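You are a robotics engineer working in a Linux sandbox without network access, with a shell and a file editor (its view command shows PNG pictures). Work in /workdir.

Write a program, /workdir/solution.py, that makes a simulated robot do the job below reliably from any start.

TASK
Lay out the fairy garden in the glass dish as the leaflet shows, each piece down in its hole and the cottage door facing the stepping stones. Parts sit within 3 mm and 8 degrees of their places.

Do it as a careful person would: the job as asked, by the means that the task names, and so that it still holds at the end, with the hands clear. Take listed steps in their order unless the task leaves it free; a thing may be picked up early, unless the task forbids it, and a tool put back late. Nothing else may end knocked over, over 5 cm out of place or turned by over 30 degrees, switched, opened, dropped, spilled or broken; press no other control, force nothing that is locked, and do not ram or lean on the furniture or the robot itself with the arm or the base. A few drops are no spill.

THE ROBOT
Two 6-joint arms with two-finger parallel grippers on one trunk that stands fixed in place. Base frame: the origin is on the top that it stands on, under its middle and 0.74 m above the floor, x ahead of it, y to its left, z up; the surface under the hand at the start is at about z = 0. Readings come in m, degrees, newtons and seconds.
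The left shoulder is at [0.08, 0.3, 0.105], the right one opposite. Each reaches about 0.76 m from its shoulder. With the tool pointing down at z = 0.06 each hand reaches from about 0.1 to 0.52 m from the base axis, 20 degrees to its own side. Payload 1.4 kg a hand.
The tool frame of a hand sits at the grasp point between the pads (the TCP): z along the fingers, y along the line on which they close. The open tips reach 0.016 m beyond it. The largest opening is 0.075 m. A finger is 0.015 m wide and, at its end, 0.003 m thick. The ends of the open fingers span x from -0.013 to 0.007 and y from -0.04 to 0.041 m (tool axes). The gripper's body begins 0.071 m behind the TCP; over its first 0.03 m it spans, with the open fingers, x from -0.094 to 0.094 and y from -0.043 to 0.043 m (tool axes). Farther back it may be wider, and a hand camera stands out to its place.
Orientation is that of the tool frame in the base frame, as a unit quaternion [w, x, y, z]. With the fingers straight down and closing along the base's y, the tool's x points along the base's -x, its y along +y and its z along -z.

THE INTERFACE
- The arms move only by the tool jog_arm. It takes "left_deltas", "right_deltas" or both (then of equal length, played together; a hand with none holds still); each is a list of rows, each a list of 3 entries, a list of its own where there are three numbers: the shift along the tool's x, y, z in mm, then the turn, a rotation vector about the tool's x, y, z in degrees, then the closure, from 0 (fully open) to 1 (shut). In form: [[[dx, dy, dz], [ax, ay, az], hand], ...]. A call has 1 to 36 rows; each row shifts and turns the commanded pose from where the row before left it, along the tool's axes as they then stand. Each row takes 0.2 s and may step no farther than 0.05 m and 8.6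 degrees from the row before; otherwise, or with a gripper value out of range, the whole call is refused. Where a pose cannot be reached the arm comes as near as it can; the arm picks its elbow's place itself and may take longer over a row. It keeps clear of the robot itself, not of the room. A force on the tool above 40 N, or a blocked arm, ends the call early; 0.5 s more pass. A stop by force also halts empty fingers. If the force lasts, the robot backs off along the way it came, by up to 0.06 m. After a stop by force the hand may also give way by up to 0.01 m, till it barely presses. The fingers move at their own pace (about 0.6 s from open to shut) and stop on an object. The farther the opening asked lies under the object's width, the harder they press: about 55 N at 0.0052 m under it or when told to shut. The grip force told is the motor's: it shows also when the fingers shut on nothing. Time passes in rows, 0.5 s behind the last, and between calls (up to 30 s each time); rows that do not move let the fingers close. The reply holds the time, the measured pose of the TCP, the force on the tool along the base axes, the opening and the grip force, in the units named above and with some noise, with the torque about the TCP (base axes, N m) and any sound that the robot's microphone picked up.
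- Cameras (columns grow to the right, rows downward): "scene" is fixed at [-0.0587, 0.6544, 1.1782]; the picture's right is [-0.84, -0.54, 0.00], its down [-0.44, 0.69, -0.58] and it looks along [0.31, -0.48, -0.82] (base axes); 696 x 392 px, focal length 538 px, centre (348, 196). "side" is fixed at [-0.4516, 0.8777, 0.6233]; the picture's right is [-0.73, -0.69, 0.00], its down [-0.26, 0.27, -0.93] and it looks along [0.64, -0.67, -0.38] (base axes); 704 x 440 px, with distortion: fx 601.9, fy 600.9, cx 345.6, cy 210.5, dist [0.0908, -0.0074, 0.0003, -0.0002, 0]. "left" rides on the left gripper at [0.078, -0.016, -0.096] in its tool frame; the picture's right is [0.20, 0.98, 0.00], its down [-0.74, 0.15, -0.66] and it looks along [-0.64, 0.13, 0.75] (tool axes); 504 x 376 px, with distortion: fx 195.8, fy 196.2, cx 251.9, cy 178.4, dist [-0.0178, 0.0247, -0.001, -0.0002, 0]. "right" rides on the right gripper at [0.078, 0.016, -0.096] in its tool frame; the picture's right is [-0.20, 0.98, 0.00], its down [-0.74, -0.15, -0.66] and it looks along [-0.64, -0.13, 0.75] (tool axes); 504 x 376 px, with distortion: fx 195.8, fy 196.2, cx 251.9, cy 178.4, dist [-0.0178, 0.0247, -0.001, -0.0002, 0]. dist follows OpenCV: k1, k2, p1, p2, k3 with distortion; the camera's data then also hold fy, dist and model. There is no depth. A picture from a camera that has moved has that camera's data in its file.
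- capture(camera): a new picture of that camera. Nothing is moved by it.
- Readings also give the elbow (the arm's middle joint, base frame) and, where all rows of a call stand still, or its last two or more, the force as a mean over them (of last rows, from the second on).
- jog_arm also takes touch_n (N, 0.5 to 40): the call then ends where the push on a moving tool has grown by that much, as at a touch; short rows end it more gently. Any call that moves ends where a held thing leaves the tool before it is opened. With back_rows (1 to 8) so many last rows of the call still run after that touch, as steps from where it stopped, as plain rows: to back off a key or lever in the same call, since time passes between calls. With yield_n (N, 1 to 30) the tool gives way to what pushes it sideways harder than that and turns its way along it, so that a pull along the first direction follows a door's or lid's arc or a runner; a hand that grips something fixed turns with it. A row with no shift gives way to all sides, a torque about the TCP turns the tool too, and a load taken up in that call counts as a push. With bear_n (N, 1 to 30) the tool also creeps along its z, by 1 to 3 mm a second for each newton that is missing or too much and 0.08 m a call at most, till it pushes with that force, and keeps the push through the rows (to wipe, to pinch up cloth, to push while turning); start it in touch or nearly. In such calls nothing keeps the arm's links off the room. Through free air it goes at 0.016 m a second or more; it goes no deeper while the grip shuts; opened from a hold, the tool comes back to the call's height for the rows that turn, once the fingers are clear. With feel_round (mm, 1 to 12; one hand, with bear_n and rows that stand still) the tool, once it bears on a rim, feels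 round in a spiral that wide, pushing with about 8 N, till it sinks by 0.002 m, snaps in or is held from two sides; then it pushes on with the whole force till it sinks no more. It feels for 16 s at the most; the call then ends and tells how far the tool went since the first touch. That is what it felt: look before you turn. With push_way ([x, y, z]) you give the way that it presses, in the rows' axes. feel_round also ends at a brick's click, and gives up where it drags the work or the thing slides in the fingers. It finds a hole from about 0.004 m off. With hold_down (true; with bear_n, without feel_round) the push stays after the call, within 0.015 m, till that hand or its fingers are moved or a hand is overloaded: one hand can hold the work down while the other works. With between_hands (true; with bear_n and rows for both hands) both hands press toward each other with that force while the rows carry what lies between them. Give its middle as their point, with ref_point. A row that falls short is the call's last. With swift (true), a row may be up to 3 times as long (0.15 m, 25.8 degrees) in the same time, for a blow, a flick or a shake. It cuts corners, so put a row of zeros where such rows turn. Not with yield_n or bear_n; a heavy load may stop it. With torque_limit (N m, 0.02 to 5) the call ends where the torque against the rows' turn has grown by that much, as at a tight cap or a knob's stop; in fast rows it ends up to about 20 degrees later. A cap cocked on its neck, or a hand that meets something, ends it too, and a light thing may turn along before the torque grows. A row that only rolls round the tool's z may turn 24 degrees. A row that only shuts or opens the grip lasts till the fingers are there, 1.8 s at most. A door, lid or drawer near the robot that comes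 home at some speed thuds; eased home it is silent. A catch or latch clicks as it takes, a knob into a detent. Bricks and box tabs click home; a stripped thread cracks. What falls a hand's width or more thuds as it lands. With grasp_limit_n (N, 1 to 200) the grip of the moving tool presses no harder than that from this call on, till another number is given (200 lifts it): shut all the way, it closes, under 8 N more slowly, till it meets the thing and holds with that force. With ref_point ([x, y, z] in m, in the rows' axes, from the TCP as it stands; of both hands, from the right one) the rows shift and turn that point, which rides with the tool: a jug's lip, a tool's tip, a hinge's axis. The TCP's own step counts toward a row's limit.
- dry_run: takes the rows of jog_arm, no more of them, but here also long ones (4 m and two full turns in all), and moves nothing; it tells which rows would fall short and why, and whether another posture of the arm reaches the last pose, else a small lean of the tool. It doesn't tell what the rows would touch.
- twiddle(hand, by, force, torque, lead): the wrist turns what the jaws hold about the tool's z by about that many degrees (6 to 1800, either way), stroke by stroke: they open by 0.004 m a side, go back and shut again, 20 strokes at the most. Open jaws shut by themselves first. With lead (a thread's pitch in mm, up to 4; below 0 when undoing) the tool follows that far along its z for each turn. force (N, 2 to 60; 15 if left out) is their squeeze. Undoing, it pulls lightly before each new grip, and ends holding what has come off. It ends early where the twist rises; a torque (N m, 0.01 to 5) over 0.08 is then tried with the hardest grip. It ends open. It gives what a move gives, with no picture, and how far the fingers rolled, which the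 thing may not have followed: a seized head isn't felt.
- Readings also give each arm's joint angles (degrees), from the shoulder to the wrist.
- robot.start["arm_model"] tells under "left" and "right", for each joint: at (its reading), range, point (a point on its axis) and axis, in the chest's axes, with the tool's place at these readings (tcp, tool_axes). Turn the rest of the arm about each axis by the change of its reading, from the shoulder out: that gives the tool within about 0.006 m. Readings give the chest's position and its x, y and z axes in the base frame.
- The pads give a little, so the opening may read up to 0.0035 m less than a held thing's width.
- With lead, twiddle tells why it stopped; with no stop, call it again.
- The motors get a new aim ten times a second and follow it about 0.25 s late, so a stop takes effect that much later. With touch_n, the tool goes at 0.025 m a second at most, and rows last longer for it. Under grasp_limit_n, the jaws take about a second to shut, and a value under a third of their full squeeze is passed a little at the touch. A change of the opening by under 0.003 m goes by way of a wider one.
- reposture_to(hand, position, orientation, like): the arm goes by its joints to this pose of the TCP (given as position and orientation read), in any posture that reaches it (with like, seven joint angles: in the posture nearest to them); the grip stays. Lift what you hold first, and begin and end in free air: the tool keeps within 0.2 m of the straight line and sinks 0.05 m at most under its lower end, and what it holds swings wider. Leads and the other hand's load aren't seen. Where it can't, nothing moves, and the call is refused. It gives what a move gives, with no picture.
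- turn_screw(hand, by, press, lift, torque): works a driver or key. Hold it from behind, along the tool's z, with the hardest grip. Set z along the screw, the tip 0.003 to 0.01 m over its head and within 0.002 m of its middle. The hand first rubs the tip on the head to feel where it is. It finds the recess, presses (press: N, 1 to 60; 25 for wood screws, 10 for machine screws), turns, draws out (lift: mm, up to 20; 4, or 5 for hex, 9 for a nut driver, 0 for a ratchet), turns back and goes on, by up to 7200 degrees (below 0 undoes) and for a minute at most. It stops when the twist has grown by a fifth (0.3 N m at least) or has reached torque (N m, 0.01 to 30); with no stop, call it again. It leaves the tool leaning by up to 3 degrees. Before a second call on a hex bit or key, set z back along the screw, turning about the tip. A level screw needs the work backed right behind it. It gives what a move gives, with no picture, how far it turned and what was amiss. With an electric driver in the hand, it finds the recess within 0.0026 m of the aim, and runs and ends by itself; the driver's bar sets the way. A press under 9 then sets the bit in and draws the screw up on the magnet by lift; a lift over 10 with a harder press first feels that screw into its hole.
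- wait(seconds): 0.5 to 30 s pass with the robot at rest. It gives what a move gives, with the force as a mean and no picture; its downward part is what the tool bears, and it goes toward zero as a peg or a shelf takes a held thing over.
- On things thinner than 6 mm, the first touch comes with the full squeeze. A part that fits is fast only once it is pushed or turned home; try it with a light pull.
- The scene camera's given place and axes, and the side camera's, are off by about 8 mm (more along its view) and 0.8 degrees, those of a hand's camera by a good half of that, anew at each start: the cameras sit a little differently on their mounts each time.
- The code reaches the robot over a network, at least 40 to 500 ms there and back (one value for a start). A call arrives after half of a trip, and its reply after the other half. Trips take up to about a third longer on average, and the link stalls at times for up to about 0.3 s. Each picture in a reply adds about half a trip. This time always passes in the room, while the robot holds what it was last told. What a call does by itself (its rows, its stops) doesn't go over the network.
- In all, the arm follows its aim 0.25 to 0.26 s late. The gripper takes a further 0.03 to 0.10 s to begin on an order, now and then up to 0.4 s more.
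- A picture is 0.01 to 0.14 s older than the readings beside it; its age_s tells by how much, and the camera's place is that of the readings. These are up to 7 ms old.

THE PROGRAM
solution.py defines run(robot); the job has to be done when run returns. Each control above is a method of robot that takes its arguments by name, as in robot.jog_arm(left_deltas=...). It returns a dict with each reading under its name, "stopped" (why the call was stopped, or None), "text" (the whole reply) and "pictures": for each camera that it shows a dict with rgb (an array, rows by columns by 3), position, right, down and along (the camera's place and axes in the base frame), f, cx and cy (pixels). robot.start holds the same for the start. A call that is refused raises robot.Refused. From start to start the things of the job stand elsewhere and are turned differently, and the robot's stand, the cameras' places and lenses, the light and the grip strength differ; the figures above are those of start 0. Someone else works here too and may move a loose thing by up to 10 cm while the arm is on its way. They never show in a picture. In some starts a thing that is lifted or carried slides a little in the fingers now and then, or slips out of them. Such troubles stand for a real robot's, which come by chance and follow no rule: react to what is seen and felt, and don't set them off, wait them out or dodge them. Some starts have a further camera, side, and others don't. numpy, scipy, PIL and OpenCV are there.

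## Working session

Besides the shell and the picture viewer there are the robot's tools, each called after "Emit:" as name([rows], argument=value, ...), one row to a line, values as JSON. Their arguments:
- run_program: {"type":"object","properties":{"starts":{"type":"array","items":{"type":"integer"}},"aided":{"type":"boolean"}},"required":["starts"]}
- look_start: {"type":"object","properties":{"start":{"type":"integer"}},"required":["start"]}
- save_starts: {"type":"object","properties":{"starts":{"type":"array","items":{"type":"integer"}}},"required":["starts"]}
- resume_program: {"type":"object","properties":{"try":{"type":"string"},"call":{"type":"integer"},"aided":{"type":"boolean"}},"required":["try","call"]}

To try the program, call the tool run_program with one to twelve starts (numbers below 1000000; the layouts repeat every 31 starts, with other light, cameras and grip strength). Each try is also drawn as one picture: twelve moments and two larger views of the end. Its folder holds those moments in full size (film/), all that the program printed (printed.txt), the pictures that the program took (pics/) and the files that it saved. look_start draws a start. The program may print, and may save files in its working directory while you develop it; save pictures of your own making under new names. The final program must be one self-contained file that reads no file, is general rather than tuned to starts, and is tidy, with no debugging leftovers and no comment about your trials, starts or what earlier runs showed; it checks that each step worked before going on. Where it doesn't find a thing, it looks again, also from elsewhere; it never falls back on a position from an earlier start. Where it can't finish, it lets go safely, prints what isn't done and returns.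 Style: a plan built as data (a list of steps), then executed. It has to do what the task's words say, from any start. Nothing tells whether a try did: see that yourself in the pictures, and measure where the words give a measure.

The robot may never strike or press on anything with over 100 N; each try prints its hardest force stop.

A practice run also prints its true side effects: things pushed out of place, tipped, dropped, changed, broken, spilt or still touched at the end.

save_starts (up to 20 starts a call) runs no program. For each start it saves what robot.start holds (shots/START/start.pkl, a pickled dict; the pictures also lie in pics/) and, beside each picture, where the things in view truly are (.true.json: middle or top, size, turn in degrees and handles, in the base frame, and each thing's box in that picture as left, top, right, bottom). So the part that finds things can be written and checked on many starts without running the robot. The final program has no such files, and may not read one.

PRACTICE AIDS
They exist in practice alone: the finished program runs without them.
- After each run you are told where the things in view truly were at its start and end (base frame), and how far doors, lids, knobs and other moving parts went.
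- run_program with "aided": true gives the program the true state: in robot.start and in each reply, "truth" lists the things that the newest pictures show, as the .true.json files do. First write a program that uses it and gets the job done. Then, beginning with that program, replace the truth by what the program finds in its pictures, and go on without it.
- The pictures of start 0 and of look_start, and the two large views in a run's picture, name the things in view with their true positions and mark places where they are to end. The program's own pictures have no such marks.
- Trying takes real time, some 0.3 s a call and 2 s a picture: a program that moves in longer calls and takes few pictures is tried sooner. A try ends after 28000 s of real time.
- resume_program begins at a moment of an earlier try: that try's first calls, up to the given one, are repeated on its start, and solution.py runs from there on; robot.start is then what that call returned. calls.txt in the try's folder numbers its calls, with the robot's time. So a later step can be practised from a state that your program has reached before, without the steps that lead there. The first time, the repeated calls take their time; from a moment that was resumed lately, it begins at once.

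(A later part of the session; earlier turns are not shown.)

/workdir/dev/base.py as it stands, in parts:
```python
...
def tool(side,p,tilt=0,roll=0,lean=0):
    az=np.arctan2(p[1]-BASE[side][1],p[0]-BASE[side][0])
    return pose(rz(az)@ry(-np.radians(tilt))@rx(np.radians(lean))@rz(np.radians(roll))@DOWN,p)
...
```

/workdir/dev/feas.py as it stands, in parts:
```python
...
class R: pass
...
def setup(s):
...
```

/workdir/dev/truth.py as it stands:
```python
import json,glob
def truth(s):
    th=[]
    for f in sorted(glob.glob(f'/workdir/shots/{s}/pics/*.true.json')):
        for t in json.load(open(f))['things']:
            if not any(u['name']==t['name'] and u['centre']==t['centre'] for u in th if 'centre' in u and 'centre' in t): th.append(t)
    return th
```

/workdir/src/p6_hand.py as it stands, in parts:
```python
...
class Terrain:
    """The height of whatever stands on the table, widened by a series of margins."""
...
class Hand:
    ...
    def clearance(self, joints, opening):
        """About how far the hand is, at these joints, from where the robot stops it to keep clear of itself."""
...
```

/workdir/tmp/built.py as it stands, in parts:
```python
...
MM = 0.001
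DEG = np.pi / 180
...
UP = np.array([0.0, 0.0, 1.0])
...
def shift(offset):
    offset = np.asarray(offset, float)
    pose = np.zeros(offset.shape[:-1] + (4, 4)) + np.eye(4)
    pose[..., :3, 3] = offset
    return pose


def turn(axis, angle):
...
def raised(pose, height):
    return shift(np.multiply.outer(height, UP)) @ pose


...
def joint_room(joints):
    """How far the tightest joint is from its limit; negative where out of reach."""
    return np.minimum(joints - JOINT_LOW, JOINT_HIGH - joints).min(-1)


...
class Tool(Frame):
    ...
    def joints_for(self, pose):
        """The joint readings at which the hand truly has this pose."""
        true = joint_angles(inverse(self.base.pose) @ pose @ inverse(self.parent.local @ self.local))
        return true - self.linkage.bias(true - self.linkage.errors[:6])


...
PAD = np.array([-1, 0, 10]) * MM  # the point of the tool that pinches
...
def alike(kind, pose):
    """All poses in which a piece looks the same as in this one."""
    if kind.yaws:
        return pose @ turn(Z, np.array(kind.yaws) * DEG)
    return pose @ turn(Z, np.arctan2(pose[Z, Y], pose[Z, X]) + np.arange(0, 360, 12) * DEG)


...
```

View /workdir/tmp/a.png

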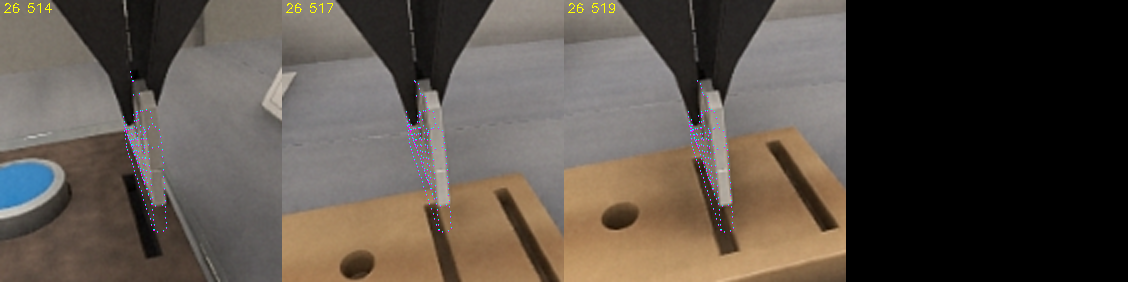

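```bash
cd /workdir/dev; cat > e4.py <<'E'
from feas import *
r,W,H=setup(5);p=[p for p in W.pieces if p.name=='chimney'][0];h=H[1];T=Terrain(W,[p]);grip=p.kind.grips[0]
for op,ht,dx,lean in((31,14,0,0),(24,14,0,0),(24,17,0,0),(24,17,3,0),(31,17,3,0),(31,14,0,15),(31,14,0,-15),(24,17,0,15),(24,17,0,-15),(24,17,0,-8)):
  pit=np.arange(-40,41,5);holds=shift(ht*MM*UP)@turn(X,lean*DEG)@turn(Y,np.pi+pit*DEG)@shift(-PAD-(dx*MM,0,0));P=(alike(p.kind,p.pose)[:,None]@holds).reshape(-1,4,4)
  J=[h.tool.joints_for(raised(P,z)) for z in (0,.02,.04)];C=np.array([h.clearance(j,op*MM) for j in J]).T*1000;R=np.array([joint_room(j) for j in J]).T/DEG
  ok=np.flatnonzero(R.min(1)>1)
  for k in ok[np.argsort(-C[ok].min(1))][:2]: print(op,ht,dx,lean,'|',pit[k%len(pit)],(J[0][k]/DEG).round(),C[k].round(),R[k].round())
E
python e4.py; ./lg 020_start5 101 120 'hover|sight' 200 | head -14
```

```text
31 14 0 0 | 25 [-16.  -8. 146.  63.  12. -26.] [-0. -0. -1.] [25. 19. 13.]
31 14 0 0 | 30 [-14.  -2. 144.  64.  13. -24.] [-3. -1. -1.] [24. 18. 12.]
24 14 0 0 | 25 [-16.  -8. 146.  63.  12. -26.] [0. 1. 0.] [25. 19. 13.]
24 14 0 0 | 20 [-18. -14. 147.  63.  10. -29.] [-0.  0. -1.] [25. 19. 14.]
24 17 0 0 | 25 [-16.  -8. 145.  64.  12. -26.] [1. 1. 0.] [24. 18. 12.]
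24 17 0 0 | 20 [-18. -14. 147.  64.  10. -29.] [ 1.  0. -1.] [24. 18. 13.]
24 17 3 0 | 20 [-17. -13. 147.  63.  10. -29.] [1. 2. 1.] [25. 19. 13.]
24 17 3 0 | 25 [-15.  -7. 145.  64.  12. -26.] [0. 2. 3.] [24. 18. 13.]
31 17 3 0 | 25 [-15.  -7. 145.  64.  12. -26.] [0. 2. 1.] [24. 18. 13.]
31 17 3 0 | 35 [ -4.   2. 145.  65.  16. -24.] [-2. -2. -2.] [23. 17. 12.]
31 14 0 15 | 10 [-42. -12. 144.  65.  -4. -45.] [5. 5. 5.] [23. 17. 12.]
31 14 0 15 | 15 [-39.  -8. 142.  66.  -2. -42.] [4. 4. 4.] [22. 17. 11.]
31 14 0 -15 | 40 [-28.  16. 135.  69.  15.   6.] [-5. -5. -3.] [19. 14.  9.]
31 14 0 -15 | 35 [-35.  12. 135.  68.  12.   9.] [-7. -7. -2.] [20. 15.  9.]
24 17 0 15 | 5 [-46. -17. 145.  66.  -6. -49.] [5. 5. 5.] [22. 16. 11.]
24 17 0 15 | 10 [-42. -12. 143.  66.  -4. -45.] [5. 5. 5.] [22. 16. 11.]
24 17 0 -15 | -10 [-43. -29. 149.  65.  17.  51.] [-3. -4. -3.] [23. 18. 13.]
24 17 0 -15 | -10 [-39. -31. 150.  64.  18.  43.] [-4. -4. -2.] [24. 19. 14.]
24 17 0 -8 | 40 [-31.  15. 134.  70.  11.  -1.] [-3. -3.  0.] [18. 13.  8.]
24 17 0 -8 | 5 [-58. -21. 146.  63.   5.  26.] [-5. -4. -3.] [25. 20. 15.]
101 DRY left hand would fall short: row 22 (row 22: the arm would meet the robot's body; short by 007 m and 1.0 degrees; no clear posture reaches the last pose from here; it does with the tool turned 
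102 DRY left hand would fall short: row 25 (row 25: the arm would meet the robot's body; short by 007 m and 1.0 degrees; no clear posture reaches the last pose from here; it does with the tool turned 
103 DRY left hand would fall short: row 23 (row 23: the arm would meet the robot's body; short by 006 m and 0 degrees; no clear posture reaches the last pose from here; it does with the tool turned by
104 DRY left hand would fall short: row 23 (row 23: the arm would meet the robot's body; short by 006 m and 0 degrees; no clear posture reaches the last pose from here; it does with the tool turned by
105 DRY left hand would fall short: row 24 (row 24: the arm would meet the robot's body; short by 007 m and 0 degrees; no clear posture reaches the last pose from here; it does with the tool turned by
106 DRY left hand would fall short: row 26 (row 26: the arm would meet the robot's body; short by 006 m and 0 degrees; no clear posture reaches the last pose from here; it does with the tool turned by
107 DRY left hand would fall short: row 26 (row 26: the arm would meet the robot's body; short by 006 m and 1.0 degrees; no clear posture reaches the last pose from here; it does with the tool turned 
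108 DRY left hand would fall short: row 17, 18, 19 (row 17: the arm would meet the robot's body; short by 004 m and 2.0 degrees; no clear posture reaches the last pose from here; it does with the tool
Setback: the left hand finds no free way.
108 ROUTE stone left cost 5.6 tilt 5 width 24 door stone [-1.9 -22.2 148.1 62.5 -3.6 42.1]
109 DRY left hand would fall short: row 18 (row 18: the arm would meet the robot's body; short by 01 m and 0 degrees; no clear posture reaches the last pose from here)
110 DRY left hand would fall short: row 18 (row 18: the arm would meet the robot's body; short by 011 m and 0 degrees; no clear posture reaches the last pose from here)
111 DRY left hand would fall short: row 19 (row 19: the arm would meet the robot's body; short by 011 m and 1.0 degrees; no clear posture reaches the last pose from here)
112 DRY left hand would fall short: row 21 (row 21: the arm would meet the robot's body; short by 008 m and 1.0 degrees; no clear posture reaches the last pose from here)
```

```bash
cd /workdir; wc -l src/*.py; cat src/p6*.py
```

```text
   163 src/p1_geometry.py
   162 src/p2_shapes.py
   110 src/p2b_kit.py
   235 src/p3_vision.py
   115 src/p4_belief.py
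   379 src/p5_world.py
   361 src/p6_hand.py
   139 src/p7_routes.py
   354 src/p8_gardener.py
    36 src/p9_plan.py
  2054 total
# ----------------------------------------------------------------------------- obstacles

class Terrain:
    """The height of whatever stands on the table, widened by a series of margins."""

    CELL = 2 * MM
    MARGINS = (0, 1, 2, 4, 7, 10, 14)  # in cells
    CLUTTER_HEIGHT = 0.128
    WALL = 0.68

    def __init__(self, world, without=()):
        heights = np.kron(world.clutter * np.float32(self.CLUTTER_HEIGHT), np.ones((2, 2), np.float32))
        x, y = np.indices(heights.shape) * self.CELL + TABLE[0, 0, :2, None, None]
        heights[np.hypot(x - 0.06, abs(y) - 0.3) < 0.045] = 0.1
        heights[np.hypot(x, y) < 0.05] = 0.09
        heights[(np.hypot(x + 0.02, y) < 0.04) | (x > self.WALL)] = 1
        for thing in world.things:
            for solid in thing.shape.solids if thing.ever_seen and not thing.held and thing not in without else ():
                self.stamp(heights, solid, thing.pose, x, y)
        for solid in GLASS_RIM if world.dish.ever_seen else ():
            self.stamp(heights, solid, world.dish.pose, x, y)
        kernels = [cv2.getStructuringElement(form, (3, 3)) for form in (cv2.MORPH_RECT, cv2.MORPH_CROSS)]
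        maps = [heights]
        for margin in range(1, self.MARGINS[-1] + 1):
            heights = cv2.dilate(heights, kernels[margin % 2])
            maps += [heights] * (margin in self.MARGINS)
        self.maps = np.stack(maps, -1)

    def stamp(self, heights, solid, pose, x, y):
        cells = cell_of(apply(pose, solid.corners), self.CELL)
        area = tuple(slice(max(low, 0), max(high + 1, 0)) for low, high in zip(cells.min(0), cells.max(0)))
        a, b, c, d = (solid.planes @ inverse(pose)).T
        c = np.where(abs(c) < 1e-6, 1e-6, c)
        limits = (0.5 * MM - a * x[area][..., None] - b * y[area][..., None] - d) / c
        top, bottom = limits[..., c > 0].min(-1), limits[..., c < 0].max(-1)
        heights[area] = np.where(top > bottom, np.maximum(heights[area], top), heights[area])

    def heights(self, points):
        """The height under each point, for each margin."""
        cells = np.clip(cell_of(points, self.CELL), 0, np.array(self.maps.shape[:2]) - 1)
        return self.maps[cells[..., 0], cells[..., 1]]

    def room(self, points, bulk):
        """How many margins a cloud of points clears; bulky points (1, 2) need wider ones."""
        headroom = np.array([0.5, 3, 6])[bulk, None] * MM + 0.4 * self.CELL * np.outer(bulk, self.MARGINS)
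        free = self.heights(points) < points[..., Z, None] - headroom
        return (free.sum(-1) - bulk).min(-1)


@lru_cache
def gripper_cloud(side, opening):
    """Points on the outside of a gripper and its camera, and the bulk of each."""
    levels = np.r_[16:-12:-4, -14:-67:-10]
    front, back, inner, outer = (np.interp(-levels, -FINGER[:, 0], column) for column in FINGER.T[1:])
    fingers = np.vstack([np.c_[x, sign * (y + opening / 2), levels] for sign in (1, -1)
                         for x in (front + 1, (front + back) / 2, back) for y in (inner, outer)])
    half = max(50, opening / 2 + 26)
    body = grid(np.linspace(-94, 6, 5), np.linspace(-half, half, 6), [-68, -110])
    wrist = np.vstack([ring(radius, z, x=-44, count=10) for radius, z in ((38, -135), (52, -166), (52, -200))])
    camera = grid([35, 62, 94], np.array([0, 32]) * (-1 if side == "left" else 1), [-82, -112])
    points = np.vstack([fingers, body, wrist, camera])
    return points * MM, np.digitize(-points[:, Z], (12, 60))


# ---------------------------------------------------------------------------------- hands

class Setback(Exception):
    """A part of a step did not work; the step may be tried again."""


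CAMERA_MOUNT = np.array([[0.20220, -0.73864, -0.64306, 0.0781], [0.97934, 0.15251, 0.13277, -0.016],
                         [0.0, -0.65662, 0.75422, -0.0967], [0, 0, 0, 1]])
WIDE_OPEN = 75 * MM
# What the left hand must keep out of. Boxes (middle, half sides): the arms' plates and the mast's foot.
# Capsules (ends, radius): the mast, and the parked right arm's base, upper arm and forearm.
ROBOT_BOXES = np.array([((60, 300, 0), (37, 112, 56)), ((60, -300, 0), (37, 112, 56)), ((0, 0, 0), (54, 46, 60))]) * MM
ROBOT_CAPSULES = [(np.array(start) * MM, np.array(end) * MM, radius * MM) for start, end, radius in (
    ((21, 0, 50), (-128, 0, 450), 23), ((60, -300, 0), (78, -308, 105), 50),
    ((78, -308, 105), (21, -282, 361), 50), ((0, -272, 420), (222, -376, 481), 50))]


def capsule_gap(points, start, end, radius):
    """How far each point stays outside a capsule."""
    axis, offset = end - start, points - start
    part = np.clip((offset * axis).sum(-1) / (axis * axis).sum(-1), 0, 1)
    return length(offset - part[..., None] * axis) - radius


def camera_pose(data):
    pose = shift(data["position"])
    pose[:3, :3] = Rotation.from_matrix(np.array([data["right"], data["down"], data["along"]]).T).as_matrix()
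    return pose


class Hand:
    """One arm. It tracks the pose it was last told (`aim`) and closes the loop on its readings."""

    ROW_SHIFT, ROW_TURN, ROWS = 40 * MM, 8 * DEG, 36
    # Friction stops a joint short of its aim: by about LEAD, when it comes in from the side of RUN_UP.
    RUN_UP = np.array([1.2, -1.8, -2, 2.4, 2.6, 1.2]) * DEG
    LEAD = np.array([-0.3, 0.42, 0.45, -0.58, -0.53, -0.33]) * DEG

    def __init__(self, robot, world, side):
        self.robot, self.world, self.side = robot, world, side
        self.mirror = 1 if side == "left" else -1
        self.mount = np.diag([1, self.mirror, 1, 1]) @ CAMERA_MOUNT @ np.diag([self.mirror, 1, 1, 1])
        self.tool = Tool(world.belief, side)
        self.camera = Frame(world.belief, self.tool, self.mount, spread(0.3, 0.3, 3.7, 4.3))
        self.load, self.grip, self.lead = None, 0.0, self.LEAD
        self.trail = []  # the last waypoints by which it came
        self.shunned = []  # poses at which something went wrong
        self.read(robot.start)
        self.aim, self.opening = self.joints, self.width

    @property
    def pose(self):
        self.tool.assume(self.joints)
        return self.tool.pose

    def read(self, reply):
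        pose = shift(np.array(reply[self.side + "_position"]) - SHOULDER[self.side])
        pose[:3, :3] = Rotation.from_quat(np.roll(reply[self.side + "_orientation"], -1)).as_matrix()
        self.joints = joint_angles(pose)
        self.width = reply[self.side + "_gripper_width"]
        self.force = np.array(reply[self.side + "_contact_force"])  # DEV
        self.tool.assume(self.joints)

    def look(self):
        data = self.robot.capture(camera=self.side)["pictures"][self.side]
        self.joints = joint_angles(shift(-SHOULDER[self.side]) @ camera_pose(data) @ inverse(self.mount))
        return Picture(data, self.camera, self.joints, fingers_shape(round(self.width / MM)))

    def see_fingers(self, picture):
        """Learn from the fingers' outline how the camera sits on the hand."""
        picture.refresh()
        jacobian, doubt = self.world.belief.relation(self.tool, self.camera)
        fit = picture.match(picture.fingers, self.tool.pose, doubt)
        if fit and fit.score > 0.45:
            self.world.belief.correct(jacobian, *tempered(fit, picture, picture.fingers))

    # --- commands

    def rows(self, waypoints):
        """Rows that take the joints through the waypoints, and the joints after each row."""
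        path = [self.aim]
        for goal in np.clip(waypoints, JOINT_LOW + 0.3 * DEG, JOINT_HIGH - 0.3 * DEG):
            for count in itertools.count(1):
                joints = np.linspace(path[-1], goal, count + 1)
                poses = link_poses(joints)[-1]
                steps = change(poses[:-1], poses[1:])
                if length(steps[:, 3:]).max() < self.ROW_SHIFT and length(steps[:, :3]).max() < self.ROW_TURN:
                    break
            path += list(joints[1:])
        poses = link_poses(np.array(path))[-1]
        steps = change(np.eye(4), inverse(poses[:-1]) @ poses[1:])
        closure = float(np.clip(1 - self.opening / WIDE_OPEN, 0, 1))
        return [[(step[3:] / MM).tolist(), (step[:3] / DEG).tolist(), closure] for step in steps], path[1:]

    def drive(self, *waypoints):
        rows, path = self.rows(waypoints)
        for first in range(0, len(rows), self.ROWS):
            batch = slice(first, first + self.ROWS)
            try:
                reply = self.robot.jog_arm(**{self.side + "_deltas": rows[batch]})
            except self.robot.Refused as refusal:
                raise Setback(f"a move of the {self.side} arm was refused: {refusal}") from refusal
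            self.read(reply)
            self.aim = path[batch][-1]
            load = self.load
            if load and self.width < max(0.3 * self.grip, 1.5 * MM):
                self.lose_load()
            if reply["stopped"] or "out of reach" in reply["text"] or abs(self.aim - self.joints).max() > 8 * DEG:
                log("STOPPED", reply["stopped"], [l for l in reply["text"].splitlines() if "reach" in l], (self.aim - self.joints) / DEG, self.width / MM, origin(self.pose) / MM, self.force)  # DEV
                self.regain()
                if self.load is load:
                    raise self.balk(self.tool.pose_at(path[-1]), f"stopped short ({reply['stopped'] or 'out of reach'})")
            if self.load is not load:
                raise Setback(f"the {load.name} slipped out of the fingers")

    def balk(self, pose, trouble):
        """A setback at a pose, which later plans will avoid."""
        self.shunned.append(pose)
        return Setback(f"the {self.side} hand {trouble}")

    def lose_load(self):
        """Note that the held piece has fallen, to somewhere under the hand."""
        below = origin(self.pose) * (1, 1, 0)
        self.load.put(shift(below + UP * self.world.support(below[None], self.load)), np.zeros(6))
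        self.load.known = False
        self.load = None

    def regain(self):
        """After a stop, make the pose that the arm has the pose that it is told."""
        pose = shift(SHOULDER[self.side]) @ link_poses(self.joints)[-1]
        self.aim = self.joints
        try:
            orientation = np.roll(Rotation.from_matrix(pose[:3, :3]).as_quat(), 1)
            self.read(self.robot.reposture_to(hand=self.side, position=origin(pose).tolist(),
                                              orientation=orientation.tolist()))
        except self.robot.Refused as refusal:
            print(f"The {self.side} arm stays as it stopped: {refusal}")

    def jaws(self, opening):
        if abs(min(opening, WIDE_OPEN) - self.opening) > 0.5 * MM:
            self.opening = min(opening, WIDE_OPEN)
            self.drive(self.aim)

    # --- long moves

    def clearance(self, joints, opening):
        """About how far the hand is, at these joints, from where the robot stops it to keep clear of itself."""
        links = [shift(SHOULDER[self.side]) @ link for link in link_poses(joints)]
        as_left = (1, self.mirror, 1)
        points = apply(links[-1], gripper_cloud(self.side, round(opening / MM))[0][::-2]) * as_left
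        shoulder, elbow = (origin(link)[:, None] * as_left for link in links[1:3])
        own = [(SHOULDER["left"] * (1, 1, 0), shoulder, 0.047), (shoulder, elbow, 0.043)]
        return np.min([capsule_gap(points, *capsule) for capsule in own + ROBOT_CAPSULES]
                      + [(abs(points - middle) - half).max(-1) for middle, half in ROBOT_BOXES], (0, 2))

    def room(self, joints, terrain, opening=None, laden=True):
        """How many of the terrain's margins the hand clears at these joints; 0 or less if it can't be there."""
        opening = self.width if opening is None else opening
        points, bulk = gripper_cloud(self.side, round(opening / MM))
        if self.load and laden:
            corners = apply(self.load.local, self.load.shape.edges.point[::4])
            points, bulk = np.vstack([points, corners]), np.r_[bulk, np.ones(len(corners), int)]
        room = np.zeros(len(joints), int)
        possible = joint_room(joints) > 2 * DEG
        if possible.any():
            cloud = apply(self.tool.pose_at(joints[possible]), points)
            from_itself = 2 + np.ceil(self.clearance(joints[possible], opening) / (5 * MM))
            room[possible] = np.minimum(terrain.room(cloud, bulk), from_itself)
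        return room

    def stance(self, swing, radius, height, tilt, roll=0, lean=0):
        """Joints for a pose given round the shoulder, in degrees and metres; outwards is positive."""
        pose = (turn(Z, self.mirror * swing * DEG) @ shift((radius, 0, height - SHOULDER[self.side][Z]))
                @ turn(Y, -tilt * DEG) @ turn(X, lean * DEG) @ turn(Z, self.mirror * roll * DEG) @ turn(Y, np.pi))
        return joint_angles(pose)

    def vantage(self, point, bearing, distance, terrain):
        """Joints from which the camera sees a point past the fingers, from about that side, and their cost."""
        veer, slant, farther, roll = grid((0, -25, 25, -50, 50, -90, 90, -135, 135, 180), (50, 38, 26, 12),
                                          (0, 0.03, 0.06, 0.1, 0.15), np.arange(0, 360, 30)).T
        poses = (shift(point) @ turn(Z, bearing + veer * DEG) @ turn(Y, slant * DEG) @ shift(np.outer(distance + farther, UP))
                 @ turn(Z, roll * DEG) @ turn(Y, 197 * DEG) @ shift(-origin(self.mount)))
        joints = self.tool.joints_for(poses)
        costs = ((veer / 35) ** 2 + ((slant - 38) / 14) ** 2 + farther / 0.03 - 4 * (-1 - poses[:, Z, Z])
                 + 0.3 * abs(joints - self.joints).max(1))
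        usable = np.flatnonzero((joint_room(joints) > 5 * DEG) & (joints[:, 2] > 40 * DEG) & (poses[:, Z, 3] > 0.11))
        usable = usable[np.argsort(costs[usable])[:300]]
        usable = usable[self.room(joints[usable], terrain) >= 5]
        usable = usable[self.room(self.tool.joints_for(raised(poses[usable], -15 * MM)), terrain) >= 4]
        return (costs[usable[0]], joints[usable[0]]) if len(usable) else (np.inf, None)

    def aloft(self, joints, height, radius=None):
        """Joints above a pose, with the hand tipped outwards no more than that height needs."""
        pose = self.tool.pose_at(joints)
        out = (origin(pose) - SHOULDER[self.side]) * (1, 1, 0)
        move = max(height - pose[Z, 3], 0) * UP + (unit(out) * radius - out if radius else 0)
        tips = np.outer(np.arange(0, 70, 4) * DEG, np.cross(unit(out), UP))
        options = self.tool.joints_for(nudged(pose, np.c_[tips, np.tile(move, (len(tips), 1))]))
        options[:, 5] = np.clip(options[:, 5], JOINT_LOW[5] + 4 * DEG, JOINT_HIGH[5] - 4 * DEG)
        return options[np.argmax(joint_room(options) > 3 * DEG)]

    def travel(self, goal, terrain, opening=None):
        """Go to these joints by the lowest way that keeps well clear of everything, and set the jaws on the way."""
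        way = self.way_to(goal, terrain, max(opening or 0, self.width))
        if not way and self.trail:
            trail, self.trail = self.trail, []
            self.drive(*np.repeat(trail[::-1], 2, 0))
            way = self.way_to(goal, terrain, max(opening or 0, self.width))
        if not way:
            raise self.balk(self.tool.pose_at(goal), "finds no free way")
        self.trail = (self.trail + way)[-2 if len(way) > 1 else -4:]
        if opening and len(way) > 1 and self.pose[Z, 3] < 0.11:
            self.drive(way.pop(0))
        self.opening = opening or self.opening
        self.drive(*np.repeat(way, 2, 0))

    def way_to(self, goal, terrain, opening):
        start, end = origin(self.pose), origin(self.tool.pose_at(goal))
        ways = [[goal]] if min(start[Z], end[Z]) > 0.115 or length((end - start)[:2]) < 0.03 else []
        ways += [[self.aloft(self.joints, height, radius), self.aloft(goal, height, radius), goal]
                 for radius in (None, 0.3) for height in (0.105, 0.13, 0.155, 0.18, 0.21, 0.25)]
        rated = []
        for way in ways:
            joints = np.vstack([np.linspace(a, b, 2 + int(abs(b - a).max() / (2 * DEG)))
                                for a, b in itertools.pairwise([self.joints, *way])])
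            places = origin(link_poses(joints)[-1])
            away = np.minimum(length(places - places[0]), length(places - places[-1]))
            sagging = self.tool.joints_for(raised(self.tool.pose_at(joints), -np.minimum(0.3 * away, 14 * MM)))
            sagging = np.clip(sagging, JOINT_LOW + 2.1 * DEG, JOINT_HIGH - 2.1 * DEG)
            lack = np.minimum(2 + away / 0.03, 5).astype(int) - self.room(sagging, terrain, opening)
            rated.append((lack[away > 5 * MM].max(initial=0), len(rated), way))
            if rated[-1][0] <= 0 and self.can_follow(way):
                return way
        for lack, _, way in sorted(rated):
            if 0 < lack < 4 and self.can_follow(way):
                log("tight way", lack, _)  # DEV
                return way
        return None

    def can_follow(self, way):
        rows = self.rows(way)[0]
        if len(rows) > self.ROWS:
            poses = link_poses(np.vstack([np.linspace(a, b, 11) for a, b in itertools.pairwise([self.aim, *way])]))[-1]
            steps = change(np.eye(4), inverse(poses[:-1]) @ poses[1:])
            rows = [[(step[3:] / MM).tolist(), (step[:3] / DEG).tolist(), rows[0][2]] for step in steps]
        reply = self.robot.dry_run(**{self.side + "_deltas": rows})
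        if f"{self.side} hand would fall short" in reply: log("DRY", reply["text"][:500])  # DEV
        return f"{self.side} hand would fall short" not in reply

    # --- short moves

    def swoop(self, pose, point):
        """Bring a point of the hand down on a pose with all joints in motion, so that each stops at its usual lead."""
        joints = self.tool.joints_for(pose)
        if joint_room(joints) < 0:
            raise self.balk(pose, "does not reach its place")
        places = apply(link_poses(joints + 1e-4 * np.eye(7, 6))[-1], point[None])[:, 0]
        slopes = (places[:6] - places[6]).T / 1e-4
        run_up = self.RUN_UP + np.linalg.pinv(slopes) @ (18 * MM * UP - slopes @ self.RUN_UP)
        way = joints + self.lead + np.outer((1, 1, 0.66, 0.33, 0), run_up)
        if self.clearance(way, self.width).min() < 30 * MM and not self.can_follow(way):
            raise self.balk(pose, "would come too near the robot")
        self.drive(*way)
        self.lead = (self.lead + np.clip(self.aim - self.joints, self.LEAD - 0.8 * DEG, self.LEAD + 0.8 * DEG)) / 2

    def hover(self, pose, point, tolerance):
        """Swoop until a point of the hand is plumb with its place at that pose."""
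        for attempt in range(7):
            self.swoop(pose, point)
            miss = (apply(pose, point[None]) - apply(self.pose, point[None]))[0]
            if length(miss[:2]) < tolerance * (1 + 0.1 * attempt):
                break
        log("   hover", attempt, miss / MM, change(self.pose, pose)[:3] / DEG)  # DEV
        if length(miss[:2]) > 5 * MM:
            raise self.balk(pose, "does not get to its place")

    def rise(self, height):
        """Aim straight up by that much, or down if it is negative."""
        steps = np.linspace(0, height, 2 + int(abs(height) / (8 * MM)))
        joints = self.tool.joints_for(raised(self.tool.pose_at(self.aim), steps))
        self.drive(*(self.aim + joints[1:] - joints[0]))

    def sink(self, level, push):
        """Go down to that level, or until the aim is `push` lower than the hand gets; returns that lag."""
        lag = 0.0
        for _ in range(15):
            start = self.pose[Z, 3]
            if start < level + 0.8 * MM or lag > push - 0.5 * MM:
                break
            step = np.clip(0.8 * (start - level), 1.5 * MM, push + 2 * MM - lag)
            self.rise(-step)
            lag = max(lag + step - start + self.pose[Z, 3], 0)
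        return lag

    def relax(self):
        """Stop pushing, without moving."""
        self.drive(self.joints + np.clip(self.aim - self.joints, -0.3 * DEG, 0.3 * DEG))
```

```bash
cd /workdir; cat src/p7*.py; cat src/p2b*.py
```

```text
# -------------------------------------------------------------------------------- routes

PAD = np.array([-1, 0, 10]) * MM  # the point of the tool that pinches
TIPS = np.array([(6, 0, 17), (-7.5, 0, 17)]) * MM
REGRASP_COST = 7.0
Grasp = namedtuple("Grasp", "cost pose hold")
Route = namedtuple("Route", "cost hand pose width goal")
# Where a piece is to go: its pose within `base` (None is the table), and how deep it sinks in there.
Goal = namedtuple("Goal", "name base local depth")


def goal_pose(goal):
    return goal.base.pose @ goal.local if goal.base else goal.local


def alike(kind, pose):
    """All poses in which a piece looks the same as in this one."""
    if kind.yaws:
        return pose @ turn(Z, np.array(kind.yaws) * DEG)
    return pose @ turn(Z, np.arctan2(pose[Z, Y], pose[Z, X]) + np.arange(0, 360, 12) * DEG)


def open_for(width):
    return min(width + 17 * MM, WIDE_OPEN)


def between_pads(local, hold):
    """A piece's pose in the hand once the pads have squared and centred it, if it was meant to be held as in `hold`."""
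    across = local[:3, :3] @ hold[:3, Y]
    pinched = apply(local @ hold, PAD[None])[0]
    squared = nudged(np.eye(4), np.r_[np.cross(across, (0, 1, 0)), 0, 0, 0])
    return shift(pinched * (1, 0, 1)) @ squared @ shift(-pinched) @ local


def pose_costs(hand, poses, terrain, opening, rise):
    """How awkward each tool pose is, where the hand must also rise that far; infinite if it can't be."""
    flat = poses.reshape(-1, 4, 4)
    costs = np.full(len(flat), np.inf)
    keep = np.flatnonzero((flat[:, Z, Z] < -0.4) & (abs(flat[:, Z, Y]) < 0.3))
    joints, above = (hand.tool.joints_for(raised(flat[keep], height)) for height in (0, rise))
    slack = np.minimum(joint_room(joints), joint_room(above)) / DEG
    elbow = np.minimum(joints[:, 2], above[:, 2]) / DEG
    usable = slack > 2
    keep, joints, slack, elbow = keep[usable], joints[usable], slack[usable], elbow[usable]
    room = np.clip(hand.room(joints, terrain, opening, laden=False), 0, 5)
    tilt = np.arccos(-flat[keep, Z, Z].clip(-1, 1)) / DEG
    costs[keep] = (np.array([np.inf, 15, 5, 2, 0.6, 0])[room] + (tilt / 20) ** 2 + 0.1 * joints[:, 5] ** 2
                   + np.interp(slack, (2, 4, 10), (5, 0.9, 0)) + np.interp(elbow, (26, 40, 68), (2, 0.5, 0)))
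    for pose in hand.shunned if len(keep) else ():
        level = raised(pose, flat[keep, Z, 3] - pose[Z, 3])
        costs[keep] += sum(cost * near(level, flat[keep], 20 * MM, angle * DEG) for angle, cost in ((30, 6), (8, 14)))
    return costs.reshape(poses.shape[:-2])


def grasps(hand, kind, pose, grip, terrain):
    """The best way for a hand to take a piece that has this pose, for each way of holding it by that grip."""
    stands = alike(kind, pose)
    if pose[Z, Z] < np.cos(12 * DEG) and not kind.yaws:
        stands = stands[np.argsort(abs(stands[:, Z, Y]))[:6]]
    under = terrain.heights(apply(pose, kind.shape.centre[None]) + ring(9 * MM, 0, count=8))[:, 0]
    floor = max(apply(pose, kind.shape.corners)[:, Z].min(), under.min())
    pitches = np.arange(grip.pitches[0], grip.pitches[1] + 1, 5) * DEG
    for flip in (0, 180) if len(kind.yaws) == 1 else (0,):
        holds = shift(grip.height * MM * UP) @ turn(Z, (grip.angle + flip) * DEG) @ turn(Y, np.pi + pitches) @ shift(-PAD)
        poses = stands[:, None] @ holds
        poses = raised(poses, np.maximum(floor + 1.2 * MM - apply(poses, TIPS)[..., Z].min(-1), 0))
        costs = grip.cost + pose_costs(hand, poses, terrain, open_for(grip.width * MM), 30 * MM)
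        for k, best in enumerate(costs.argmin(0)):
            if np.isfinite(costs[best, k]):
                yield Grasp(costs[best, k], poses[best, k], inverse(stands[best]) @ poses[best, k])


def releases(hand, kind, holds, width, goal, terrain):
    """For each hold, the tool poses that leave the piece at its goal, and their costs."""
    place = goal_pose(goal)
    poses = alike(kind, place)[:, None] @ holds
    rim = place[Z, 3] + goal.depth
    short = np.maximum(rim + 2 * MM - apply(poses, TIPS)[..., Z].min(-1), 0)
    costs = pose_costs(hand, raised(poses, short), terrain, width + 10 * MM, goal.depth + 12 * MM)
    return poses, np.where(short < max(goal.depth - 2 * MM, 4 * MM), 1.5 * costs + 0.2 * short / MM, np.inf)


def direct_routes(hands, kind, pose, goals, terrain):
    """The cheapest way to take a piece from this pose to each goal in one grasp."""
    best = [Route(np.inf, None, None, None, goal) for goal in goals]
    for grip, hand in itertools.product(kind.grips, hands):
        found = list(grasps(hand, kind, pose, grip, terrain)) if any(route.cost > grip.cost for route in best) else []
        for k, goal in enumerate(goals if found else ()):
            costs, poses, holds = map(np.array, zip(*found))
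            costs = costs + releases(hand, kind, holds, grip.width * MM, goal, terrain)[1].min(0)
            if costs.min() < best[k].cost:
                best[k] = Route(costs.min(), hand, poses[costs.argmin()], grip.width * MM, goal)
    return best


def free_places(piece, terrain, rest):
    """Free places on the table where a piece can rest that way between two grasps."""
    rest = shift(-piece.centre_at(rest) * (1, 1, 0) - apply(rest, piece.shape.corners)[:, Z].min() * UP) @ rest
    spots = grid(np.arange(0.12, 0.45, 0.02), np.arange(-0.45, 0.7, 0.02), [0])
    around = np.vstack([ring(piece.shape.radius * part, 3 * MM, count=10) for part in (0.4, 1)])
    spots = spots[terrain.room(spots[:, None] + around, np.zeros(len(around), int)) >= 4]
    chosen = []
    for wanted in ((0.22, 0, 0), (0.32, 0, 0), (0.14, 0, 0), (0.25, 0.1, 0), (0.25, -0.1, 0), (0.2, 0.16, 0),
                   (0.2, -0.16, 0), (0.32, 0.3, 0), (0.32, -0.3, 0), (0.22, 0.5, 0), (0.4, 0.5, 0), piece.centre):
        if len(spots):
            chosen.append(spots[length(spots - wanted).argmin()])
            spots = spots[length(spots - chosen[-1]) > 0.04]
    sweep = 360 if rest[Z, Z] < 0.9 else 360 / len(piece.kind.yaws) if piece.kind.yaws else 1
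    return [Goal(None, None, shift(spot) @ turn(Z, yaw * DEG) @ rest, 0.0) for spot in chosen for yaw in np.arange(0, sweep, 45)]


def plan_route(hands, piece, goal, terrain, stopovers):
    """The first leg of the best way to a goal: straight there, or to a stopover for a new grasp.

    A fallen piece that can't be stood up from where it lies is first laid where it can.
    """
    def by_way_of(places, onward, best):
        for first in sorted(direct_routes(hands, piece.kind, piece.pose, places, terrain), key=lambda route: route.cost):
            if first.cost + REGRASP_COST < best.cost:
                cost = first.cost + REGRASP_COST + onward(goal_pose(first.goal))
                best = first._replace(cost=cost) if cost < best.cost else best
        return best

    def to_goal(pose):
        direct, = direct_routes(hands, piece.kind, pose, [goal], terrain)
        return min(direct.cost, 40 + 100 * length(origin(pose) - (0.25, 0, 0)))

    def to_stand(pose):
        stands = [Goal(None, None, shift(piece.centre_at(pose) * (1, 1, 0)) @ turn(Z, yaw * DEG), 0.0)
                  for yaw in (range(0, 360, 45) if piece.kind.yaws else [0])]
        direct, *others = direct_routes(hands, piece.kind, pose, [goal, *stands], terrain)
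        return min(direct.cost, *(REGRASP_COST + other.cost for other in others))

    route, = direct_routes(hands, piece.kind, piece.pose, [goal], terrain)
    if route.cost > REGRASP_COST + 1:
        route = by_way_of(stopovers(piece), to_goal, route)
    if route.hand is None and piece.tilt > 12 * DEG:
        route = by_way_of(free_places(piece, terrain, piece.pose), to_stand, route)
    return route
# ------------------------------------------------------------------------------ the kit

SOIL = 50
# The dish's holes: x, y, depth, and the radius or the two half sides. The cottage is at +y.
HOLES = {
    "pond": (78, -25, 6, 23.35),
    "door stone": (4, 0, 6, 13.35),
    "gate stone": (-3, -40, 6, 13.35),
    "cottage": (0, 50, 8, 23.1, 19.1),
    "right toadstool": (48, 18, 14, 6.1),
    "left toadstool": (-48, 14, 14, 6.1),
    "front toadstool": (-46, -36, 14, 6.1),
    "left fern": (-95, 52, 16, 18.3),
    "right fern": (95, 52, 16, 18.3),
    "moss": (-96, -26, 10, 19.35),
    "left fence": (-62, -75, 10, 27, 3.05),
    "right fence": (58, -75, 10, 27, 3.05),
}
# Seats on other pieces: that piece, the height of the seat on it, and its depth.
MOUNTS = {"cottage top": ("cottage", 33.1, 9), "roof peg": ("roof", 30, 11)}
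# The plants: the radius and height of the plug, the profile of the leaves, and their roughness.
PLANTS = {"fern": (17, 30, ((5, 30), (17, 58), (14, 80)), 1.5), "moss": (18.1, 22, ((18.2, 22), (14, 31), (5, 36)), 3)}
HOLDER_SLOTS = shift([(50 * MM, 0, 11 * MM), (85 * MM, 0, 11 * MM)]) @ turn(Z, 90 * DEG)
GLASS_RIM = [Solid(wall) for side in (1, -1)
             for wall in (box(1.5, 92, 0, 56, x=133.5 * side), box(135, 1.5, 0, 56, y=90.5 * side))]


@lru_cache
def dish_shape(filled=frozenset()):
    mouths = [ring(*size, SOIL, x, y, 24) if len(size) == 1 else rectangle(*size, SOIL, x, y)
              for name, (x, y, _, *size) in HOLES.items() if name not in filled]
    return Shape(Solid(box(135, 92, 0, SOIL), trust=0), Patch(rectangle(131, 88, SOIL), "soil", 0.05, darker=False),
                 *(Patch(mouth, "dark") for mouth in mouths), step=5)


def holder_shape():
    holes = [Patch(ring(7, 20, x, count=16), trust=2) for x in (-75, -30, 15)]
    return Shape(Solid(box(100, 37.5, 0, 20), "wood", trust=0.4), *holes, step=5)


def cottage_shape():
    def on_front(outline, paint):
        return Patch([(x, -18.2, z) for x, z in outline], paint, trust=0.5)
    door = on_front([(-5.6, 8), (5.6, 8), (5.6, 26), (2.5, 30), (-2.5, 30), (-5.6, 26)], "blue")
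    windows = [on_front(rectangle(4.2, 5.2, 0, x, 25.3)[:, :2], "dark") for x in (-14.3, 14.3)]
    return Shape(Solid(box(22.1, 18.05, 0, 42.1), "cream"), Patch(rectangle(12.85, 8.8, 42.1)), door, *windows)


def roof_shape():
    tiles = Solid(np.vstack([rectangle(26.2, 22.5, 9), rectangle(26.1, 7.2, 30)]), "red")
    return Shape(tiles, Solid(box(12, 8, 0, 9), trust=0), Solid(turned((2.85, 30), (2.85, 41))))


def toadstool_shape(paint):
    cap = turned((5, 28), (9, 29.8), (11.8, 31.7), (12, 34), (11.9, 37.5), (10.8, 41), (8.6, 43.6), (4.5, 45.5))
    return Shape(Solid(cap, paint), Solid(turned((4.9, 0), (4.9, 28)), "pale"))


def fence_shape():
    pickets = [np.vstack([box(3.5, 2, 11, 32.7, x), [(x, 2, 37.2), (x, -2, 37.2)]]) for x in np.arange(-2, 3) * 11.25]
    rails = [Solid(box(26, 2, 0, 11), trust=0.7), Solid(box(25, 1.5, 22.5, 26.5), trust=0.5)]
    return Shape(*rails, *(Solid(picket, "pale") for picket in pickets))


@lru_cache
def plant_shape(name, sunk=0):
    """A plug with its leaves. One that is `sunk` into the soil shows the mouth of its hole round it."""
    radius, height, leaves, rough = PLANTS[name]
    plug = Solid(turned((radius, 0), (radius + 0.2, height)), "dark")
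    mouth = [Patch(ring(radius + 1.2, sunk))] if sunk else []
    return Shape(plug, Solid(turned(*leaves), "green", trust=0), *mouth, rough=rough)


def leaflet_shape():
    sheet = [(0, 210, 0), (0, -210, 0), (134, -210, 264), (134, 210, 264)]
    stand = Solid(sheet + [(193, 210, 0), (193, -210, 0)], trust=0)
    return Shape(stand, Patch(sheet, "paper", darker=False), step=12)


# A way to pinch a piece: the height on it, the turn of the jaws' line from its y, the width there,
# what this grip costs more than the best one, and how far the hand may be pitched about the jaws' line.
Grip = namedtuple("Grip", "height angle width cost pitches", defaults=(0, (-140, 140)))
TOADSTOOL_GRIPS = (Grip(34, 0, 24), Grip(18, 0, 10, 10, (-120, -85)))

# mark: the paint that gives a thing away, and the height and radius of that patch of paint.
# yaws: the turns about its upright that leave it the same; none for a round thing.
# tips: the ways it can have fallen over, as turns about x and y.
Kind = namedtuple("Kind", "shape mark yaws tips grips", defaults=((), ()))
ROLLED = ((0, 90),)
LEANING = ((0, 30), (0, 55), (0, 77))
KINDS = {
    "dish": Kind(dish_shape(), ("soil", SOIL, (131, 88)), (0,)),
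    "holder": Kind(holder_shape(), ("wood", 18, (100, 38)), (0,)),
    "leaflet": Kind(leaflet_shape(), ("paper", 0, (210,)), (0,)),
    "pond": Kind(Shape(Solid(turned((21.9, 0), (22, 16.1))), Patch(ring(17.8, 16.1), "blue", darker=False)),
                 ("blue", 16, 18), (), ROLLED, [Grip(14, 0, 44)]),
    "roof": Kind(roof_shape(), ("red", 20, 24), (0, 180), ((32, 0), (126, 0), (0, 90)),
                 [Grip(18, 90, 52), Grip(9, 0, 45, 15)]),
    "fern": Kind(plant_shape("fern"), ("green", 52, 17), (), ROLLED, [Grip(25, 0, 36)]),
    "moss": Kind(plant_shape("moss"), ("green", 28, 18), (), ROLLED, [Grip(19, 0, 36), Grip(23, 0, 36, 10)]),
    "red toadstool": Kind(toadstool_shape("red"), ("red", 37, 12), (), LEANING, TOADSTOOL_GRIPS),
    "yellow toadstool": Kind(toadstool_shape("yellow"), ("yellow", 37, 12), (), LEANING, TOADSTOOL_GRIPS),
    "cottage": Kind(cottage_shape(), ("cream", 38, 22), (0,), ((90, 0), (-90, 0), (0, 90), (0, -90)),
                    [Grip(30, 0, 36), Grip(30, 90, 44)]),
    "chimney": Kind(Shape(Solid(turned((7.1, 0), (7.1, 19.7)), "terracotta"), Patch(ring(3.4, 19.7, count=16))),
                    ("terracotta", 13, 8), (), ROLLED, [Grip(14, 0, 14)]),
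    "stone": Kind(Shape(Solid(turned((11.9, 0), (11.95, 15)), "pale")), ("light", 15, 12), (), ROLLED,
                  [Grip(13.5, 0, 24)]),
    "fence": Kind(fence_shape(), ("light", 24, 20), (0, 180), ((90, 0),), [Grip(26, 90, 52), Grip(28, 0, 4, 10)]),
}
```

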